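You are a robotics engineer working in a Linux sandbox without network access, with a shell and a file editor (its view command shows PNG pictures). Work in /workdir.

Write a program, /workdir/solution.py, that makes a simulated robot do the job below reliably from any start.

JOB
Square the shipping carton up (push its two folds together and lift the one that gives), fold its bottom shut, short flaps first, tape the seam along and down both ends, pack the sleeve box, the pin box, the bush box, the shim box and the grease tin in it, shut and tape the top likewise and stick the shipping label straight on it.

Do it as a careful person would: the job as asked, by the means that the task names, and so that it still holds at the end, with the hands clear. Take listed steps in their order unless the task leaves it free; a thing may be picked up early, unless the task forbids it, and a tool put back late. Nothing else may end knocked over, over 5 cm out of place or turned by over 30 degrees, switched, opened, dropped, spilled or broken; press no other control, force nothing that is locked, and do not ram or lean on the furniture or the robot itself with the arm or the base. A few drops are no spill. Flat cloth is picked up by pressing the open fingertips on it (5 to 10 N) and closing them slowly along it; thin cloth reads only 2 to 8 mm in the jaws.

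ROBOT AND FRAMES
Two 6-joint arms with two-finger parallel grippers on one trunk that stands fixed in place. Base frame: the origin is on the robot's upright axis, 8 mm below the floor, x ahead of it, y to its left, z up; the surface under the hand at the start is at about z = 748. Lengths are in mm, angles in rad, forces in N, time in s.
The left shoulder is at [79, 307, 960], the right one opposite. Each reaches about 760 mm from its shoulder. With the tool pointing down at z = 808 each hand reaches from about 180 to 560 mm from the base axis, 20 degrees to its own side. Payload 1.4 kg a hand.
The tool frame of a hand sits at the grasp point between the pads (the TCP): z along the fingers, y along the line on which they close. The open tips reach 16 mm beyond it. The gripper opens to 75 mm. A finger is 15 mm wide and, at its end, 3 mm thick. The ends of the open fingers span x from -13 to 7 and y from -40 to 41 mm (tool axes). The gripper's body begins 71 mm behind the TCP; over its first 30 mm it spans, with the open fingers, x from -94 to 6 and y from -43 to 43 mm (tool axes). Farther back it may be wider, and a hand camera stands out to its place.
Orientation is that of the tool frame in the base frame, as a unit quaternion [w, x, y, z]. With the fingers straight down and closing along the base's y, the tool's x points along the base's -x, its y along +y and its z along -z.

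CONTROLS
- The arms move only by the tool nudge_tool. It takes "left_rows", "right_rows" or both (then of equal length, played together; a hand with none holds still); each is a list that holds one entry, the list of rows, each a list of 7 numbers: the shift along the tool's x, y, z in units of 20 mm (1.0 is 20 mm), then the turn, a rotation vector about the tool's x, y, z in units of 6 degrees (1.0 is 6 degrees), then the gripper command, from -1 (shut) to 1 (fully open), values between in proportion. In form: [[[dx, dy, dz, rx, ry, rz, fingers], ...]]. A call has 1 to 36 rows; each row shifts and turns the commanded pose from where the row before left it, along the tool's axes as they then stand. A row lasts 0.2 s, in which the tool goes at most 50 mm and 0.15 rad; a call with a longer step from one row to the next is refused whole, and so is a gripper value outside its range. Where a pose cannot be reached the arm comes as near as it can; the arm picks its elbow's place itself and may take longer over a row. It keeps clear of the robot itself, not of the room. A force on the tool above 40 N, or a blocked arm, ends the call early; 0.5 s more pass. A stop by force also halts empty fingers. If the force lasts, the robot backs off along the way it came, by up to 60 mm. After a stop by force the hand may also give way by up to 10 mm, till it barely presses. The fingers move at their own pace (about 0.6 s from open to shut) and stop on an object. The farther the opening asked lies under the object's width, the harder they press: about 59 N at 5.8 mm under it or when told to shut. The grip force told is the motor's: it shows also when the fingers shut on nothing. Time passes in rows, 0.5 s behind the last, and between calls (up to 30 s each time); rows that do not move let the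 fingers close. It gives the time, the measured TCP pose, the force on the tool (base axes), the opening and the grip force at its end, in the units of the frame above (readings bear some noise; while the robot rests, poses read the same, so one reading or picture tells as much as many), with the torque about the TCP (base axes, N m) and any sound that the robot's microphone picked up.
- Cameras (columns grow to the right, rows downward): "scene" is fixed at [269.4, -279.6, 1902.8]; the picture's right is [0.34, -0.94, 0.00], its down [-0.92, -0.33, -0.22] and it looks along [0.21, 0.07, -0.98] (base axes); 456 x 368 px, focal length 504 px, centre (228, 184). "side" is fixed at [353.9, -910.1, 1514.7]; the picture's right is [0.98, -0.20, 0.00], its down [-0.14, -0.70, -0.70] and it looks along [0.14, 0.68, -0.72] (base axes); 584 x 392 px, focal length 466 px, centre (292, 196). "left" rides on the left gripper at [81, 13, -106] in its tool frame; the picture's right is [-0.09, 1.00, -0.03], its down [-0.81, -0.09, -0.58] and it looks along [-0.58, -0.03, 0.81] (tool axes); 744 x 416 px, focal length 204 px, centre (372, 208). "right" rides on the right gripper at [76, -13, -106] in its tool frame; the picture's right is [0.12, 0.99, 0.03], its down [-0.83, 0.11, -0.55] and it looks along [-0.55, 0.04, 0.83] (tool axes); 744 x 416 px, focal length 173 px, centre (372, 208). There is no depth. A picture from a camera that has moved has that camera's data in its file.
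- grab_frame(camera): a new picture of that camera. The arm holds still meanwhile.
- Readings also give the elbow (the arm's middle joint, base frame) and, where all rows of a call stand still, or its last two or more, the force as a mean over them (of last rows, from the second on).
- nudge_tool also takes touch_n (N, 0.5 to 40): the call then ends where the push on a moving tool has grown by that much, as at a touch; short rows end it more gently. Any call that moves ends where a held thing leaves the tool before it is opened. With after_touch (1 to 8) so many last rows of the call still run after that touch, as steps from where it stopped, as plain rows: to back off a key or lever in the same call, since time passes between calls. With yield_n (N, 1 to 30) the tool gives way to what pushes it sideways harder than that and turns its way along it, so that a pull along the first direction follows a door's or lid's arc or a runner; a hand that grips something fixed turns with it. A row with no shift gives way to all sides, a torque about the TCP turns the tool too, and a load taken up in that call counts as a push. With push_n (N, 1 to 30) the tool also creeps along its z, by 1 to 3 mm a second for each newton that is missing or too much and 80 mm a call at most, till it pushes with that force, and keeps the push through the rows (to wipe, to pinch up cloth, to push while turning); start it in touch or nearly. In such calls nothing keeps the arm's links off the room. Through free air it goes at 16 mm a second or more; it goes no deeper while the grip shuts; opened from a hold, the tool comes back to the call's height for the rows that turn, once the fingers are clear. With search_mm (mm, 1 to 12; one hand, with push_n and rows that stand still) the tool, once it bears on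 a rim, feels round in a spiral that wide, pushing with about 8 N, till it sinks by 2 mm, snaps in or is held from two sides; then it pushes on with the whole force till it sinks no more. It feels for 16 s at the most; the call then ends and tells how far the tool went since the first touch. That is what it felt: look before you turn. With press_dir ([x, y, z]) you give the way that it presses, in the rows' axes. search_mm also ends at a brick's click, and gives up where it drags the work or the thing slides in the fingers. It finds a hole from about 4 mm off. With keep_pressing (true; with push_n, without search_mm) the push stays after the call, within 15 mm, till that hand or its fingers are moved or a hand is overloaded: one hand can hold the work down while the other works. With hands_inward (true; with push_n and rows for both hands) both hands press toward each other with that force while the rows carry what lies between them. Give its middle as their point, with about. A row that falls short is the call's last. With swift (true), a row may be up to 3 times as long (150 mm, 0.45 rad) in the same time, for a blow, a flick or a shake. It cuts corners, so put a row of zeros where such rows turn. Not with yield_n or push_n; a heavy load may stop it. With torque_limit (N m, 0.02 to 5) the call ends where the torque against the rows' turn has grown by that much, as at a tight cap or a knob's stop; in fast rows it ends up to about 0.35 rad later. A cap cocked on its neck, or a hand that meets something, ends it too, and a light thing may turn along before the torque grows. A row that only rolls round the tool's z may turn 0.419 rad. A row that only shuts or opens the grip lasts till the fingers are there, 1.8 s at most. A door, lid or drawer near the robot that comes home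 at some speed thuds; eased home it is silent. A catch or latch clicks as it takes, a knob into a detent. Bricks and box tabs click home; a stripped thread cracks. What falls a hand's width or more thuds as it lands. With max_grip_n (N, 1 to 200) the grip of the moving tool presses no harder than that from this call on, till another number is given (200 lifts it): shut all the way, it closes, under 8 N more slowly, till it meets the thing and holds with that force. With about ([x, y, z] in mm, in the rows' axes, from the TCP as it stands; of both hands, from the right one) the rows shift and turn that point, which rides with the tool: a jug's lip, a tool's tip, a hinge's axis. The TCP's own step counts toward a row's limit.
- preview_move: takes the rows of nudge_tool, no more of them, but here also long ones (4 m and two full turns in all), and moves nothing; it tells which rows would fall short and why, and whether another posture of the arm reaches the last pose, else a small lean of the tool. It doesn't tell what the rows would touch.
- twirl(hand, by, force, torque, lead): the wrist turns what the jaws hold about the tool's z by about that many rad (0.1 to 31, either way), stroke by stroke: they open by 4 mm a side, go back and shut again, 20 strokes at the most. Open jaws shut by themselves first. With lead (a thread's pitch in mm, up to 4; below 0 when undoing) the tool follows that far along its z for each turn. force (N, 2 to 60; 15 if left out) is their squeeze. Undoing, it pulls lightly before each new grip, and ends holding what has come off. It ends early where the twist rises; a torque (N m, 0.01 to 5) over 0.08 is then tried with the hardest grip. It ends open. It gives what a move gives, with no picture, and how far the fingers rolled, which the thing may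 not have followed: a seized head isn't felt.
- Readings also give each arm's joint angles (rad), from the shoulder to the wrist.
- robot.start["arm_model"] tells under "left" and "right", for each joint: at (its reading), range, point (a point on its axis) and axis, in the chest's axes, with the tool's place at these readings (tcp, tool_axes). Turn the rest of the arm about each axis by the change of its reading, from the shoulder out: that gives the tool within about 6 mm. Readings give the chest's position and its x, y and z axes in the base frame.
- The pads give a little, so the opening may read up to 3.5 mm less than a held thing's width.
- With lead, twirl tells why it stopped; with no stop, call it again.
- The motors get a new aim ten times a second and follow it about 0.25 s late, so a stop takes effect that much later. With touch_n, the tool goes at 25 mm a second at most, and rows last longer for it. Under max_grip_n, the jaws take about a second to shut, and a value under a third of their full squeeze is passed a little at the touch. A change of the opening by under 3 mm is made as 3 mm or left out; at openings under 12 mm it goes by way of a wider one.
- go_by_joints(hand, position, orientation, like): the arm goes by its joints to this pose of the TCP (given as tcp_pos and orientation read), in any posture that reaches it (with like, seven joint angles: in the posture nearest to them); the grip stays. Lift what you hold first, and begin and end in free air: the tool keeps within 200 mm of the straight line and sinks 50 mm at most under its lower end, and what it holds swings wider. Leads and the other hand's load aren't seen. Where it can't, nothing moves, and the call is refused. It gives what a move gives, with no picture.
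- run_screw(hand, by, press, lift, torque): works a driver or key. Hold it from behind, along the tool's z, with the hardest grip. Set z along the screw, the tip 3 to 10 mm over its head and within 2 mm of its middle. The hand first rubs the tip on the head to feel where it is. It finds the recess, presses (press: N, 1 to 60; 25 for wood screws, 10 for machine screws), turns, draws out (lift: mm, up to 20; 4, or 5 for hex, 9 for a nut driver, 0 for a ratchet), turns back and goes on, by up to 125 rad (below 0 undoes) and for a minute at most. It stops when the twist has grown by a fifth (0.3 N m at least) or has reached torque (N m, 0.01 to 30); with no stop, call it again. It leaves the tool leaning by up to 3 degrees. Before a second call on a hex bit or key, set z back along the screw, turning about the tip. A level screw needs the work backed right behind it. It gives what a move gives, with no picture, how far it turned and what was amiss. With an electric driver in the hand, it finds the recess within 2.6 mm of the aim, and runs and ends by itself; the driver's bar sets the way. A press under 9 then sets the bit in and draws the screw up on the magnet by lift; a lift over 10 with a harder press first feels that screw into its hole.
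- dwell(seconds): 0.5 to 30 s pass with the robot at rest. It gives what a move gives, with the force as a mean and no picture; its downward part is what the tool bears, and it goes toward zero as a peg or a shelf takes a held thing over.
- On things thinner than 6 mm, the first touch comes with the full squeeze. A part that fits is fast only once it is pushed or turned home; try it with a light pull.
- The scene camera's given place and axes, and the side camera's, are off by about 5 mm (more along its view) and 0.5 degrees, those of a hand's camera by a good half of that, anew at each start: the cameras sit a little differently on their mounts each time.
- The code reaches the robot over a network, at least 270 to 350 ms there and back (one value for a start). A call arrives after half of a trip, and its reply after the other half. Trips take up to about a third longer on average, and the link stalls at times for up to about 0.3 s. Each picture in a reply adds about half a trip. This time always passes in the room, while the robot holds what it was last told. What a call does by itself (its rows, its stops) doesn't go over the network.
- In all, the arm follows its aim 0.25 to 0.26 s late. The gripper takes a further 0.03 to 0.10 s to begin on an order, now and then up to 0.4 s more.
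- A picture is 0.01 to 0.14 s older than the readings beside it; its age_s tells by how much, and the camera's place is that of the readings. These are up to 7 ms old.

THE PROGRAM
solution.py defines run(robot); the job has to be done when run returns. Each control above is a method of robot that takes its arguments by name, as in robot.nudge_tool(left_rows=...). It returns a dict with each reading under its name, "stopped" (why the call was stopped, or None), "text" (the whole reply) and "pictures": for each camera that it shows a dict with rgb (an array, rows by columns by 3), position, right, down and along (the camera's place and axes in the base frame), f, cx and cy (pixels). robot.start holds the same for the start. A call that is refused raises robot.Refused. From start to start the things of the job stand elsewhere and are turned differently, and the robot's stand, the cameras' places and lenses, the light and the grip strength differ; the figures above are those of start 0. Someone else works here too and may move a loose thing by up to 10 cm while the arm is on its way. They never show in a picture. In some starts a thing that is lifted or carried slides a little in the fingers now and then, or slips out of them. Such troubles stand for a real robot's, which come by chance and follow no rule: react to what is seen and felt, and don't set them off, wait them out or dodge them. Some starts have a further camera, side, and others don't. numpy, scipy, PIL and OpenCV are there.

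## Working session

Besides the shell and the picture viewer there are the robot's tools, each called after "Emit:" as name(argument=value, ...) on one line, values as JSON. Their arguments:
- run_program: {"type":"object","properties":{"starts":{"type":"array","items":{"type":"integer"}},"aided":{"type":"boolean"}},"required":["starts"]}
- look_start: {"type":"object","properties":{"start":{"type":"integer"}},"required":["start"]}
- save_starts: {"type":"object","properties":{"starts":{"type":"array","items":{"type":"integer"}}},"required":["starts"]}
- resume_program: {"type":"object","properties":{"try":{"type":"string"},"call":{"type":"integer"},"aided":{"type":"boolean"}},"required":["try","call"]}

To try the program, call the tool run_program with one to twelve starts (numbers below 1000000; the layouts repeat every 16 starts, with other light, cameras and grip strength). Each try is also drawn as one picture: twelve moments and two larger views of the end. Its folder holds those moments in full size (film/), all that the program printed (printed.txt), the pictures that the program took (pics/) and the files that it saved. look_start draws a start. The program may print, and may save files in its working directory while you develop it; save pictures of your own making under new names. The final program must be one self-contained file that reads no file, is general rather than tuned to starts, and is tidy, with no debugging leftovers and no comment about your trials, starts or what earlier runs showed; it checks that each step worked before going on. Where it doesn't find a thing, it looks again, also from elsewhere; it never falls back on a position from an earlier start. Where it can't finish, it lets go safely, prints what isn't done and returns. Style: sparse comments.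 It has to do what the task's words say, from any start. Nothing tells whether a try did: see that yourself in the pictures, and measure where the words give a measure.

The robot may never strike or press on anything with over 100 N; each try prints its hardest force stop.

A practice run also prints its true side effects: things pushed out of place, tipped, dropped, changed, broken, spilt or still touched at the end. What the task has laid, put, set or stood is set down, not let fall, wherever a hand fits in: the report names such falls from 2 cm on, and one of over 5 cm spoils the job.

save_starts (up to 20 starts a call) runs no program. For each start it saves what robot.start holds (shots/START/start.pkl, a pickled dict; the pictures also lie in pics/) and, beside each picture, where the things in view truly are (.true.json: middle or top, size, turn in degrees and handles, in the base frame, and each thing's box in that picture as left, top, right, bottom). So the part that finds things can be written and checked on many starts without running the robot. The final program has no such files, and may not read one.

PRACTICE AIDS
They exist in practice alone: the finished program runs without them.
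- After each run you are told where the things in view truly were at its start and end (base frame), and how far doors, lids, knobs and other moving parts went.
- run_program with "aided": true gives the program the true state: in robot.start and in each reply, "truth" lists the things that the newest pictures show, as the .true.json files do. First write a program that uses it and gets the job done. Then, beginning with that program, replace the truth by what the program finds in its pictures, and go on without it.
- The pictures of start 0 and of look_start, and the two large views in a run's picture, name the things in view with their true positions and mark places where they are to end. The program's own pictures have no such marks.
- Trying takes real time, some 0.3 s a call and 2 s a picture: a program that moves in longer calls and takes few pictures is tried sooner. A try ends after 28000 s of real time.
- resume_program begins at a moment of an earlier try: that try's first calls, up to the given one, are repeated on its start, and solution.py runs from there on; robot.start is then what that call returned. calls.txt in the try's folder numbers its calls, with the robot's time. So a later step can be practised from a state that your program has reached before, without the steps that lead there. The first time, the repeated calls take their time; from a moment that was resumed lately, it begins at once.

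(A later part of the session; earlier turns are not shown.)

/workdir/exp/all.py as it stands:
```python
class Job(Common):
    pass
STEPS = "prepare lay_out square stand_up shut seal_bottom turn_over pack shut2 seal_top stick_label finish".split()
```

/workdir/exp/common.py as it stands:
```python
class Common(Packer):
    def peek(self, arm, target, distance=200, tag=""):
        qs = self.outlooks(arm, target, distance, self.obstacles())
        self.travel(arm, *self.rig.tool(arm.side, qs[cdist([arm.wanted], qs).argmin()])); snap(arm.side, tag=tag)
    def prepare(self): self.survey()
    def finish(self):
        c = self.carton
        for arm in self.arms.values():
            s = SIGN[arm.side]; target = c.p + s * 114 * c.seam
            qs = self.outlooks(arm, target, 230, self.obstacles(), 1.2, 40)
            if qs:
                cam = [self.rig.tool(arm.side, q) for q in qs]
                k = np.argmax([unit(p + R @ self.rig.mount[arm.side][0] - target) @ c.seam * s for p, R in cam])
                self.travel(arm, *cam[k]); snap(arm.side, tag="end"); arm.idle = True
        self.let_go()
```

Emit:
run_program(starts=[90,83,94,97,104,109], aided=true)

```text
start 90: the program ran to its end; ended at 1850 s after 815 calls; force stops 0; side effects: none; picture: runs/102_start90/film.png
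truly, at the start (base frame, mm): shipping carton middle [459.0, -211.0, 747.0], turned -78.0 degrees; sleeve box middle [384.0, 128.0, 759.0], turned -108.0 degrees; shipping carton inside top [418.0, -220.0, 823.0], turned -78.0 degrees; pin box middle [414.0, 221.0, 759.0], turned -4.0 degrees; bush box middle [375.0, -12.0, 761.0], turned 80.0 degrees; shim box middle [562.0, 192.0, 758.0], turned -158.0 degrees; grease tin middle [514.0, -18.0, 761.0], turned -13.0 degrees; shipping label middle [599.0, 51.0, 820.0], turned -91.0 degrees; shipping carton left bottom flap middle [371.0, -194.0, 753.0], turned to 0.0 degrees (shut 90.0, open 0.0); shipping carton front bottom flap middle [375.0, -229.0, 747.0], turned to 0.0 degrees (shut 90.0, open 0.0); shipping carton left wall middle [452.0, -176.0, 753.0], turned to 2.0 degrees (shut 90.0, open 0.0); shipping carton left top flap middle [533.0, -159.0, 753.0], turned to 0.0 degrees (shut 90.0, open 0.0); shipping carton back bottom flap middle [407.0, -375.0, 756.0], turned to 0.0 degrees (shut 90.0, open 0.0); shipping carton front top flap middle [544.0, -192.0, 747.0], turned to 0.0 degrees (shut 90.0, open 0.0); shipping carton back wall middle [491.0, -357.0, 756.0], turned to 178.0 degrees (shut 90.0, open 0.0); shipping carton back top flap middle [576.0, -339.0, 756.0], turned to 0.0 degrees (shut 90.0, open 0.0)
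truly, at the end (base frame, mm): shipping carton middle [507.0, -157.0, 795.0], turned -50.0 degrees; sleeve box middle [414.0, -174.0, 766.0], turned -50.0 degrees; shipping carton inside top [448.0, -206.0, 753.0], turned -50.0 degrees; pin box middle [476.0, -250.0, 766.0], turned -50.0 degrees; bush box middle [403.0, -164.0, 797.0], turned 129.0 degrees; grease tin middle [443.0, -215.0, 796.0], turned 66.0 degrees; shipping label middle [473.0, -185.0, 845.0], turned -140.0 degrees; shipping carton back top flap middle [417.0, -230.0, 843.0], turned to 90.1 degrees (shut 90.0, open 0.0); shipping carton back wall middle [388.0, -254.0, 795.0], turned to 89.5 degrees (shut 90.0, open 0.0); shipping carton right top flap middle [495.0, -262.0, 839.0], turned to 90.0 degrees (shut 90.0, open 0.0); red tape gun middle [457.0, -587.0, 774.0], turned 49.0 degrees; shipping carton left top flap middle [400.0, -149.0, 839.0], turned to 90.0 degrees (shut 90.0, open 0.0); shipping carton back bottom flap middle [417.0, -230.0, 747.0], turned to 90.0 degrees (shut 90.0, open 0.0); shipping carton front top flap middle [477.0, -182.0, 843.0], turned to 90.3 degrees (shut 90.0, open 0.0); shipping carton left wall middle [376.0, -120.0, 795.0], turned to 90.5 degrees (shut 90.0, open 0.0); shipping carton left bottom flap middle [400.0, -149.0, 750.0], turned to 89.7 degrees (shut 90.0, open 0.0)
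truly, parts that move: shipping carton left bottom flap turns from 90 (shut) to 0 (open) degrees: 0 at the start, 0 to 151.5 on the way, 89.7 at the end; shipping carton front bottom flap turns from 90 (shut) to 0 (open) degrees: 0 at the start, -0.1 to 90.4 on the way, 90 at the end; shipping carton left wall turns from 90 (shut) to 0 (open) degrees: 2 at the start, 2 to 135 on the way, 90.5 at the end; shipping carton left top flap turns from 90 (shut) to 0 (open) degrees: 0 at the start, -2.2 to 105.9 on the way, 90 at the end; shipping carton back bottom flap turns from 90 (shut) to 0 (open) degrees: 0 at the start, -1.4 to 90.5 on the way, 90 at the end; shipping carton front top flap turns from 90 (shut) to 0 (open) degrees: 0 at the start, 0 to 90.3 on the way, 90.3 at the end; shipping carton back wall turns from 90 (shut) to 0 (open) degrees: 178 at the start, 45 to 178 on the way, 89.5 at the end; shipping carton back top flap turns from 90 (shut) to 0 (open) degrees: 0 at the start, -5.1 to 90.3 on the way, 90.1 at the end

start 83: the program ran to its end; ended at 1759 s after 773 calls; force stops 0; side effects: none; picture: runs/102_start83/film.png
truly, at the start (base frame, mm): shipping carton middle [474.0, -289.0, 747.0], turned -96.0 degrees; sleeve box middle [374.0, -108.0, 758.0], turned 51.0 degrees; shipping carton inside top [432.0, -285.0, 824.0], turned -96.0 degrees; pin box middle [400.0, 45.0, 758.0], turned 171.0 degrees; bush box middle [559.0, 117.0, 760.0], turned -34.0 degrees; shim box middle [371.0, 155.0, 757.0], turned -122.0 degrees; grease tin middle [493.0, 14.0, 760.0], turned -44.0 degrees; shipping label middle [621.0, -55.0, 820.0], turned -68.0 degrees; shipping carton left bottom flap middle [395.0, -246.0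, 753.0], turned to 0.0 degrees (shut 90.0, open 0.0); shipping carton front bottom flap middle [388.0, -280.0, 747.0], turned to 0.0 degrees (shut 90.0, open 0.0); shipping carton left wall middle [477.0, -254.0, 753.0], turned to 2.0 degrees (shut 90.0, open 0.0); shipping carton back bottom flap middle [373.0, -429.0, 756.0], turned to 0.0 degrees (shut 90.0, open 0.0); shipping carton back wall middle [459.0, -438.0, 756.0], turned to 178.0 degrees (shut 90.0, open 0.0); shipping carton left top flap middle [559.0, -262.0, 753.0], turned to 0.0 degrees (shut 90.0, open 0.0); shipping carton front top flap middle [559.0, -297.0, 747.0], turned to 0.0 degrees (shut 90.0, open 0.0); shipping carton back top flap middle [545.0, -446.0, 756.0], turned to 0.0 degrees (shut 90.0, open 0.0)
truly, at the end (base frame, mm): shipping carton middle [524.0, -211.0, 795.0], turned -48.0 degrees; sleeve box middle [437.0, -232.0, 765.0], turned 131.0 degrees; shipping carton inside top [467.0, -263.0, 753.0], turned -48.0 degrees; pin box middle [499.0, -293.0, 765.0], turned 131.0 degrees; bush box middle [427.0, -220.0, 793.0], turned 130.0 degrees; shim box middle [509.0, -309.0, 791.0], turned 131.0 degrees; grease tin middle [467.0, -266.0, 793.0], turned 115.0 degrees; shipping label middle [489.0, -245.0, 845.0], turned -138.0 degrees; shipping carton back top flap middle [439.0, -289.0, 843.0], turned to 90.1 degrees (shut 90.0, open 0.0); shipping carton back wall middle [410.0, -315.0, 795.0], turned to 90.5 degrees (shut 90.0, open 0.0); shipping carton right top flap middle [516.0, -318.0, 839.0], turned to 90.0 degrees (shut 90.0, open 0.0); shipping carton left top flap middle [418.0, -208.0, 839.0], turned to 90.0 degrees (shut 90.0, open 0.0); shipping carton front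 top flap middle [495.0, -237.0, 843.0], turned to 90.3 degrees (shut 90.0, open 0.0); shipping carton back bottom flap middle [439.0, -289.0, 747.0], turned to 90.0 degrees (shut 90.0, open 0.0); shipping carton left wall middle [392.0, -180.0, 795.0], turned to 89.5 degrees (shut 90.0, open 0.0); shipping carton left bottom flap middle [418.0, -208.0, 751.0], turned to 89.7 degrees (shut 90.0, open 0.0)
truly, parts that move: shipping carton left bottom flap turns from 90 (shut) to 0 (open) degrees: 0 at the start, -0.1 to 154.3 on the way, 89.7 at the end; shipping carton front bottom flap turns from 90 (shut) to 0 (open) degrees: 0 at the start, -2.1 to 90.4 on the way, 90 at the end; shipping carton left wall turns from 90 (shut) to 0 (open) degrees: 2 at the start, 2 to 135 on the way, 89.5 at the end; shipping carton back bottom flap turns from 90 (shut) to 0 (open) degrees: 0 at the start, -2.3 to 90.4 on the way, 90 at the end; shipping carton back wall turns from 90 (shut) to 0 (open) degrees: 178 at the start, 45 to 178 on the way, 90.5 at the end; shipping carton left top flap turns from 90 (shut) to 0 (open) degrees: 0 at the start, -0.1 to 103.7 on the way, 90 at the end; shipping carton front top flap turns from 90 (shut) to 0 (open) degrees: 0 at the start, -0.3 to 90.3 on the way, 90.3 at the end; shipping carton back top flap turns from 90 (shut) to 0 (open) degrees: 0 at the start, -1.6 to 90.3 on the way, 90.1 at the end

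start 94: the program ran to its end; ended at 1863 s after 842 calls; force stops 0; side effects: none; picture: runs/102_start94/film.png
truly, at the start (base frame, mm): sleeve box middle [386.0, 37.0, 746.0], turned 12.0 degrees; shipping carton inside top [521.0, -104.0, 809.0], turned -139.0 degrees; pin box middle [517.0, 218.0, 746.0], turned 42.0 degrees; bush box middle [377.0, -60.0, 748.0], turned -61.0 degrees; shim box middle [374.0, 175.0, 745.0], turned 177.0 degrees; grease tin middle [551.0, 60.0, 745.0], turned -4.0 degrees; shipping label middle [691.0, 65.0, 806.0], turned -81.0 degrees; shipping carton back bottom flap middle [379.0, -169.0, 742.0], turned to 0.0 degrees (shut 90.0, open 0.0); shipping carton right bottom flap middle [355.0, -195.0, 735.0], turned to -0.0 degrees (shut 90.0, open 0.0); shipping carton back wall middle [436.0, -234.0, 742.0], turned to 178.0 degrees (shut 90.0, open 0.0); shipping carton right wall middle [409.0, -257.0, 735.0], turned to 2.0 degrees (shut 90.0, open 0.0); shipping carton front bottom flap middle [492.0, -70.0, 733.0], turned to 0.0 degrees (shut 90.0, open 0.0); shipping carton left bottom flap middle [521.0, -50.0, 739.0], turned to 0.0 degrees (shut 90.0, open 0.0); shipping carton right top flap middle [463.0, -319.0, 735.0], turned to -0.0 degrees (shut 90.0, open 0.0); shipping carton back top flap middle [492.0, -299.0, 742.0], turned to 0.0 degrees (shut 90.0, open 0.0); shipping carton left wall middle [575.0, -113.0, 739.0], turned to 2.0 degrees (shut 90.0, open 0.0)
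truly, at the end (base frame, mm): shipping carton middle [503.0, -162.0, 781.0], turned -51.0 degrees; sleeve box middle [405.0, -174.0, 753.0], turned 127.0 degrees; shipping carton inside top [443.0, -210.0, 739.0], turned -51.0 degrees; pin box middle [474.0, -256.0, 753.0], turned 127.0 degrees; bush box middle [404.0, -170.0, 785.0], turned -52.0 degrees; shim box middle [479.0, -264.0, 782.0], turned -54.0 degrees; grease tin middle [442.0, -220.0, 782.0], turned 113.0 degrees; shipping label middle [471.0, -191.0, 831.0], turned -141.0 degrees; shipping carton back top flap middle [414.0, -236.0, 829.0], turned to 90.1 degrees (shut 90.0, open 0.0); shipping carton back wall middle [384.0, -260.0, 781.0], turned to 90.7 degrees (shut 90.0, open 0.0); shipping carton right top flap middle [490.0, -268.0, 825.0], turned to 90.0 degrees (shut 90.0, open 0.0); shipping carton left top flap middle [398.0, -153.0, 825.0], turned to 90.0 degrees (shut 90.0, open 0.0); shipping carton right wall middle [514.0, -298.0, 781.0], turned to 89.3 degrees (shut 90.0, open 0.0); shipping carton back bottom flap middle [414.0, -236.0, 733.0], turned to 90.0 degrees (shut 90.0, open 0.0); shipping carton front top flap middle [473.0, -186.0, 829.0], turned to 90.3 degrees (shut 90.0, open 0.0); red tape gun middle [505.0, -560.0, 760.0], turned 48.0 degrees
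truly, parts that move: shipping carton back bottom flap turns from 90 (shut) to 0 (open) degrees: 0 at the start, -1 to 90.3 on the way, 90 at the end; shipping carton right bottom flap turns from 90 (shut) to 0 (open) degrees: -0 at the start, -0 to 149.6 on the way, 89.7 at the end; shipping carton back wall turns from 90 (shut) to 0 (open) degrees: 178 at the start, 45 to 178 on the way, 90.7 at the end; shipping carton right wall turns from 90 (shut) to 0 (open) degrees: 2 at the start, 2 to 135 on the way, 89.3 at the end; shipping carton front bottom flap turns from 90 (shut) to 0 (open) degrees: 0 at the start, 0 to 90.4 on the way, 90 at the end; shipping carton left bottom flap turns from 90 (shut) to 0 (open) degrees: 0 at the start, 0 to 153.3 on the way, 89.7 at the end; shipping carton right top flap turns from 90 (shut) to 0 (open) degrees: -0 at the start, -1 to 105.4 on the way, 90 at the end; shipping carton back top flap turns from 90 (shut) to 0 (open) degrees: 0 at the start, -0.8 to 90.3 on the way, 90.1 at the end

start 97: the program ran to its end; ended at 640 s after 272 calls; force stops 0; side effects: none; picture: runs/102_start97/film.png
truly, at the start (base frame, mm): shipping carton middle [389.0, -196.0, 737.0], turned -102.0 degrees; sleeve box middle [451.0, 171.0, 749.0], turned -138.0 degrees; shipping carton inside top [347.0, -187.0, 814.0], turned -102.0 degrees; pin box middle [298.0, 66.0, 749.0], turned 98.0 degrees; bush box middle [386.0, -1.0, 751.0], turned -170.0 degrees; shim box middle [313.0, 209.0, 748.0], turned -15.0 degrees; grease tin middle [382.0, 96.0, 751.0], turned -1.0 degrees; shipping label middle [517.0, 45.0, 810.0], turned -87.0 degrees; shipping carton left bottom flap middle [315.0, -145.0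, 744.0], turned to 0.0 degrees (shut 90.0, open 0.0); shipping carton left wall middle [396.0, -161.0, 744.0], turned to 2.0 degrees (shut 90.0, open 0.0); shipping carton front bottom flap middle [304.0, -178.0, 737.0], turned to 0.0 degrees (shut 90.0, open 0.0); shipping carton left top flap middle [477.0, -178.0, 744.0], turned to 0.0 degrees (shut 90.0, open 0.0); shipping carton front top flap middle [473.0, -213.0, 737.0], turned to 0.0 degrees (shut 90.0, open 0.0); shipping carton back wall middle [358.0, -342.0, 746.0], turned to 178.0 degrees (shut 90.0, open 0.0); shipping carton back bottom flap middle [274.0, -325.0, 746.0], turned to 0.0 degrees (shut 90.0, open 0.0); shipping carton right bottom flap middle [271.0, -360.0, 740.0], turned to -0.0 degrees (shut 90.0, open 0.0)
truly, at the end (base frame, mm): shipping carton middle [391.0, -265.0, 859.0], turned -45.0 degrees; sleeve box middle [451.0, 171.0, 749.0], turned -138.0 degrees; shipping carton inside top [445.0, -210.0, 901.0], turned -45.0 degrees; pin box middle [298.0, 66.0, 749.0], turned 98.0 degrees; bush box middle [415.0, 252.0, 751.0], turned 131.0 degrees; shim box middle [313.0, 209.0, 748.0], turned -15.0 degrees; grease tin middle [382.0, 96.0, 751.0], turned -1.0 degrees; shipping label middle [517.0, 45.0, 810.0], turned -87.0 degrees; shipping carton left bottom flap middle [394.0, -162.0, 902.0], turned to 92.3 degrees (shut 90.0, open 0.0); shipping carton left wall middle [368.0, -134.0, 859.0], turned to 87.5 degrees (shut 90.0, open 0.0); shipping carton front bottom flap middle [411.0, -244.0, 933.0], turned to 48.9 degrees (shut 90.0, open 0.0); shipping carton back bottom flap middle [482.0, -182.0, 930.0], turned to 53.2 degrees (shut 90.0, open 0.0); shipping carton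 left top flap middle [368.0, -134.0, 777.0], turned to 0.0 degrees (shut 90.0, open 0.0); shipping carton back wall middle [503.0, -160.0, 859.0], turned to 92.5 degrees (shut 90.0, open 0.0); shipping carton right bottom flap middle [501.0, -263.0, 903.0], turned to 90.2 degrees (shut 90.0, open 0.0); shipping carton front top flap middle [391.0, -264.0, 773.0], turned to 0.8 degrees (shut 90.0, open 0.0)
truly, parts that move: shipping carton left bottom flap turns from 90 (shut) to 0 (open) degrees: 0 at the start, 0 to 153.2 on the way, 92.3 at the end; shipping carton left wall turns from 90 (shut) to 0 (open) degrees: 2 at the start, 2 to 120.9 on the way, 87.5 at the end; shipping carton front bottom flap turns from 90 (shut) to 0 (open) degrees: 0 at the start, -1.5 to 90.4 on the way, 48.9 at the end; shipping carton left top flap turns from 90 (shut) to 0 (open) degrees: 0 at the start, 0 to 0 on the way, 0 at the end; shipping carton front top flap turns from 90 (shut) to 0 (open) degrees: 0 at the start, 0 to 1.9 on the way, 0.8 at the end; shipping carton back wall turns from 90 (shut) to 0 (open) degrees: 178 at the start, 45 to 178 on the way, 92.5 at the end; shipping carton back bottom flap turns from 90 (shut) to 0 (open) degrees: 0 at the start, -1.8 to 90.3 on the way, 53.2 at the end; shipping carton right bottom flap turns from 90 (shut) to 0 (open) degrees: -0 at the start, -2.3 to 150.5 on the way, 90.2 at the end

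start 104: the program ran to its end; ended at 122 s after 60 calls; force stops 0; side effects: none; picture: runs/102_start104/film.png
truly, at the start (base frame, mm): sleeve box middle [582.0, 61.0, 757.0], turned 64.0 degrees; shipping carton inside top [488.0, -92.0, 822.0], turned -105.0 degrees; pin box middle [452.0, 152.0, 757.0], turned 93.0 degrees; bush box middle [462.0, 59.0, 759.0], turned -179.0 degrees; shim box middle [529.0, 276.0, 756.0], turned 32.0 degrees; grease tin middle [654.0, 263.0, 759.0], turned 18.0 degrees; shipping label middle [732.0, 102.0, 819.0], turned -60.0 degrees; shipping carton front bottom flap middle [445.0, -81.0, 745.0], turned to 0.0 degrees (shut 90.0, open 0.0); shipping carton back bottom flap middle [406.0, -226.0, 754.0], turned to 0.0 degrees (shut 90.0, open 0.0); shipping carton left bottom flap middle [458.0, -48.0, 752.0], turned to 0.0 degrees (shut 90.0, open 0.0); shipping carton right bottom flap middle [401.0, -261.0, 748.0], turned to -0.0 degrees (shut 90.0, open 0.0); shipping carton back wall middle [490.0, -248.0, 754.0], turned to 178.0 degrees (shut 90.0, open 0.0); shipping carton left wall middle [538.0, -69.0, 752.0], turned to 2.0 degrees (shut 90.0, open 0.0); shipping carton front top flap middle [612.0, -126.0, 745.0], turned to 0.0 degrees (shut 90.0, open 0.0); shipping carton left top flap middle [617.0, -91.0, 752.0], turned to 0.0 degrees (shut 90.0, open 0.0); shipping carton back top flap middle [573.0, -271.0, 754.0], turned to 0.0 degrees (shut 90.0, open 0.0)
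truly, at the end (base frame, mm): sleeve box middle [589.0, 55.0, 757.0], turned 62.0 degrees; shipping carton inside top [487.0, -93.0, 822.0], turned -105.0 degrees; pin box middle [452.0, 152.0, 757.0], turned 93.0 degrees; bush box middle [452.0, 57.0, 759.0], turned 179.0 degrees; shim box middle [529.0, 276.0, 756.0], turned 32.0 degrees; grease tin middle [654.0, 263.0, 759.0], turned 18.0 degrees; shipping label middle [732.0, 102.0, 819.0], turned -60.0 degrees
truly, parts that move: shipping carton front bottom flap turns from 90 (shut) to 0 (open) degrees: 0 at the start, 0 to 0 on the way, 0 at the end; shipping carton back bottom flap turns from 90 (shut) to 0 (open) degrees: 0 at the start, 0 to 0 on the way, 0 at the end; shipping carton left bottom flap turns from 90 (shut) to 0 (open) degrees: 0 at the start, 0 to 0 on the way, 0 at the end; shipping carton right bottom flap turns from 90 (shut) to 0 (open) degrees: -0 at the start, -0 to -0 on the way, -0 at the end; shipping carton back wall turns from 90 (shut) to 0 (open) degrees: 178 at the start, 178 to 178 on the way, 178 at the end; shipping carton left wall turns from 90 (shut) to 0 (open) degrees: 2 at the start, 2 to 2 on the way, 2 at the end; shipping carton front top flap turns from 90 (shut) to 0 (open) degrees: 0 at the start, 0 to 0 on the way, 0 at the end; shipping carton left top flap turns from 90 (shut) to 0 (open) degrees: 0 at the start, 0 to 0 on the way, 0 at the end

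start 109: the program ran to its end; ended at 1771 s after 783 calls; force stops 0; side effects: none; picture: runs/102_start109/film.png
truly, at the start (base frame, mm): shipping carton middle [320.0, -278.0, 733.0], turned -86.0 degrees; sleeve box middle [295.0, 148.0, 745.0], turned 82.0 degrees; shipping carton inside top [278.0, -281.0, 810.0], turned -86.0 degrees; pin box middle [274.0, -9.0, 745.0], turned -126.0 degrees; bush box middle [305.0, -85.0, 747.0], turned -161.0 degrees; shim box middle [399.0, 52.0, 744.0], turned 124.0 degrees; grease tin middle [394.0, 139.0, 745.0], turned -50.0 degrees; shipping label middle [522.0, -1.0, 807.0], turned -99.0 degrees; shipping carton back wall middle [331.0, -428.0, 742.0], turned to 178.0 degrees (shut 90.0, open 0.0); shipping carton back top flap middle [417.0, -422.0, 742.0], turned to 0.0 degrees (shut 90.0, open 0.0); shipping carton left wall middle [318.0, -243.0, 740.0], turned to 2.0 degrees (shut 90.0, open 0.0); shipping carton back bottom flap middle [244.0, -434.0, 742.0], turned to 0.0 degrees (shut 90.0, open 0.0); shipping carton front top flap middle [407.0, -272.0, 733.0], turned to 0.0 degrees (shut 90.0, open 0.0); shipping carton front bottom flap middle [234.0, -284.0, 733.0], turned to 0.0 degrees (shut 90.0, open 0.0); shipping carton left top flap middle [400.0, -237.0, 740.0], turned to 0.0 degrees (shut 90.0, open 0.0); shipping carton left bottom flap middle [236.0, -249.0, 740.0], turned to 0.0 degrees (shut 90.0, open 0.0)
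truly, at the end (base frame, mm): shipping carton middle [528.0, -162.0, 781.0], turned -51.0 degrees; pin box middle [496.0, -248.0, 752.0], turned -53.0 degrees; bush box middle [426.0, -162.0, 781.0], turned 129.0 degrees; shim box middle [503.0, -259.0, 778.0], turned 127.0 degrees; shipping label middle [496.0, -188.0, 832.0], turned -141.0 degrees; shipping carton back top flap middle [440.0, -236.0, 829.0], turned to 90.1 degrees (shut 90.0, open 0.0); shipping carton back wall middle [410.0, -260.0, 781.0], turned to 91.1 degrees (shut 90.0, open 0.0); shipping carton right top flap middle [515.0, -269.0, 826.0], turned to 90.0 degrees (shut 90.0, open 0.0); shipping carton left top flap middle [423.0, -153.0, 826.0], turned to 90.0 degrees (shut 90.0, open 0.0); shipping carton back bottom flap middle [440.0, -236.0, 733.0], turned to 90.0 degrees (shut 90.0, open 0.0); shipping carton front top flap middle [498.0, -186.0, 829.0], turned to 90.3 degrees (shut 90.0, open 0.0); shipping carton left wall middle [398.0, -124.0, 781.0], turned to 88.9 degrees (shut 90.0, open 0.0); shipping carton left bottom flap middle [423.0, -153.0, 737.0], turned to 89.7 degrees (shut 90.0, open 0.0); red tape gun middle [468.0, -689.0, 760.0], turned -14.0 degrees; shipping carton front bottom flap middle [498.0, -186.0, 733.0], turned to 90.0 degrees (shut 90.0, open 0.0)
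truly, parts that move: shipping carton back wall turns from 90 (shut) to 0 (open) degrees: 178 at the start, 45 to 178 on the way, 91.1 at the end; shipping carton back top flap turns from 90 (shut) to 0 (open) degrees: 0 at the start, -0.2 to 90.3 on the way, 90.1 at the end; shipping carton left wall turns from 90 (shut) to 0 (open) degrees: 2 at the start, 2 to 135 on the way, 88.9 at the end; shipping carton back bottom flap turns from 90 (shut) to 0 (open) degrees: 0 at the start, -1.2 to 90.4 on the way, 90 at the end; shipping carton front top flap turns from 90 (shut) to 0 (open) degrees: 0 at the start, -0.8 to 90.3 on the way, 90.3 at the end; shipping carton front bottom flap turns from 90 (shut) to 0 (open) degrees: 0 at the start, -0.1 to 90.3 on the way, 90 at the end; shipping carton left top flap turns from 90 (shut) to 0 (open) degrees: 0 at the start, 0 to 111.4 on the way, 90 at the end; shipping carton left bottom flap turns from 90 (shut) to 0 (open) degrees: 0 at the start, 0 to 150.7 on the way, 89.7 at the end
```

```bash
cd /workdir && tail -25 runs/102_start97/log.txt | cut -c1-260; echo ------; tail -25 runs/102_start104/log.txt | cut -c1-260
```

```text
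  40 [43.8 36.9] [4.1 5.7] lbf=92.4 rbf=90.2 fbf=37.0 kbf=38.0 in [421, -174, 901, -82] tilt 90
  56 [56.3 54.7] [4.1 5.8] lbf=92.4 rbf=90.2 fbf=55.1 kbf=52.1 in [421, -176, 901, -82] tilt 90
  76 [62.4 73. ] [5.3 6. ] lbf=92.4 rbf=90.2 fbf=70.4 kbf=57.4 in [422, -176, 901, -82] tilt 90
  87 [89.4 91.4] [5.1 5.6] lbf=92.3 rbf=90.2 fbf=87.2 kbf=85.9 in [422, -176, 901, -82] tilt 90
  90 [93.3 92.6] [4.8 5.4] lbf=92.3 rbf=90.2 fbf=88.2 kbf=90.3 in [422, -176, 901, -82] tilt 90
watch [ 411.6 -183.7  863.1] [-1.3  2.2] -0.5 91.6 [50. 89. 52. 88.] [0.84, 0.81, 0.47] w=91.3 in [422, -176, 901, -82] tilt 90
== shut call 216 t 508 
move the carton [80.   0.   7.1 37.  28.2  0.8  0.5] 0.9 
w=89.8 in [462, -206, 905, -49] tilt 90 [-0.7 -3.4  8.5] [-6.3  1.8 -4. ]
watch [ 450.7 -215.6  863.1] [-1.3 -0.6] 0.1 89.5 [50. 89. 52. 88.] [0.77, 0.74, 0.74] w=89.7 in [461, -204, 901, -49] tilt 90
take the tape gun [180.] 0.62 
  hover 0.76 [-0.6  3.8  0. ]
  down [-0.7  0.6 -0.8]
  took -0.4 [10.5 -1.3 15. ] [  7.5   3.7 -17.3] tilt 0
tape the seam [ 36.2  13.7  48.2  50.   42.2 -34.3  62.7 -40. ] 0.91 
STOP 249 stopped in row 36 (right hand): the held thing left the tool; the commanded pose is now the measured one
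MISSED the tape gun has slipped out of the fingers
  guesses [[0.03, 0.0], [0.03, 0.0], [-0.05, 0.0], [-0.02, 0.0], [0.02, 0.0], [-0.01, 0.0]]
  tape gun [ 438.8 -499.5  -93.3] 0.03 0.00 1.000
  guesses [[0.36, 0.02], [0.38, 0.01], [0.31, 0.01], [0.35, 0.01], [0.42, 0.06], [0.39, 0.07]]
  tape gun [ 602.5 -556.4   91.5] 0.42 0.06 1.000
  guesses [[0.03, 0.02], [0.11, 0.0], [0.06, 0.03], [0.09, 0.03], [0.06, 0.07], [0.06, 0.03]]
  tape gun [420.7 210.1  62. ] 0.06 0.07 1.000
FAIL seal_bottom ['seal_bottom:2243', 'repeat:1318', 'recover:1443', 'locate:1293'] Failure('the tape gun is not to be found')
== fail call 272 t 639 
------
  table [-320.  160.  -10.] 0.07 0.00 1.000
  leaflet [ -23.6 -221.6 -128. ] 0.38 0.02 1.000
flat [ 538.5 -102.1 -105.3] 0.9 742.2
stayed 0.86 [-1.1 -1.3 -0.1]
  table [-350.  925.   -2.] 0.00 0.00 1.000
  leaflet [-150.3  269.6  -85.4] 0.05 0.03 1.000
SHORT 52  row 24 (row 24: the arm would meet the robot's body; short by 20.0 mm and 0.052 rad)
travel again right True 113 32
SHORT 55  row 2 (row 2: the arm would meet the robot's body; short by 8.0 mm and 0.07 rad)
travel again right True 111 32
SHORT 58  row 2 (row 2: the arm would meet the robot's body; short by 9.0 mm and 0.07 rad)
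travel again right True 109 32
FAIL prepare ['prepare:2396', 'survey:1261', 'locate:1290', 'look_at:1201', 'view_from:1189', 'travel:844'] Failure('the right arm finds no free way to [-198.  144.  809.]')
== fail call 60 t 120 
```

```bash
cd /workdir; wc -l src/*.py exp/common.py exp/all.py; grep -hE 'MISSED|FAIL|SHORT|STOP|ASTRAY|^label' runs/102_start*/log.txt | cut -c1-200
```

```text
   134 src/base.py
   117 src/dbg.py
   229 src/handle.py
   729 src/job.py
    14 src/main.py
   211 src/motion.py
   241 src/plan.py
   165 src/sight.py
   287 src/things.py
   259 src/vision.py
    15 exp/common.py
     3 exp/all.py
  2404 total
SHORT 52  row 24 (row 24: the arm would meet the robot's body; short by 20.0 mm and 0.052 rad)
SHORT 55  row 2 (row 2: the arm would meet the robot's body; short by 8.0 mm and 0.07 rad)
SHORT 58  row 2 (row 2: the arm would meet the robot's body; short by 9.0 mm and 0.07 rad)
FAIL prepare ['prepare:2396', 'survey:1261', 'locate:1290', 'look_at:1201', 'view_from:1189', 'travel:844'] Failure('the right arm finds no free way to [-198.  144.  809.]')
MISSED the pin box has moved
STOP 655 stopped in row 7 (right hand): the held thing left the tool; the commanded pose is now the measured one
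MISSED the tape gun has slipped out of the fingers
label 0.79 [   3.5    1.5 -100.3] -0.6
MISSED the grease tin has moved
label 0.77 [ -3.2  -0.5 -99.9] -0.2
label 0.67 [ -0.3  -0.7 -99.9] -0.0
label 0.81 [  0.2  -0.  -99.9] 0.1
MISSED the bush box has moved
ASTRAY sleeve box
STOP 249 stopped in row 36 (right hand): the held thing left the tool; the commanded pose is now the measured one
MISSED the tape gun has slipped out of the fingers
FAIL seal_bottom ['seal_bottom:2243', 'repeat:1318', 'recover:1443', 'locate:1293'] Failure('the tape gun is not to be found')
```

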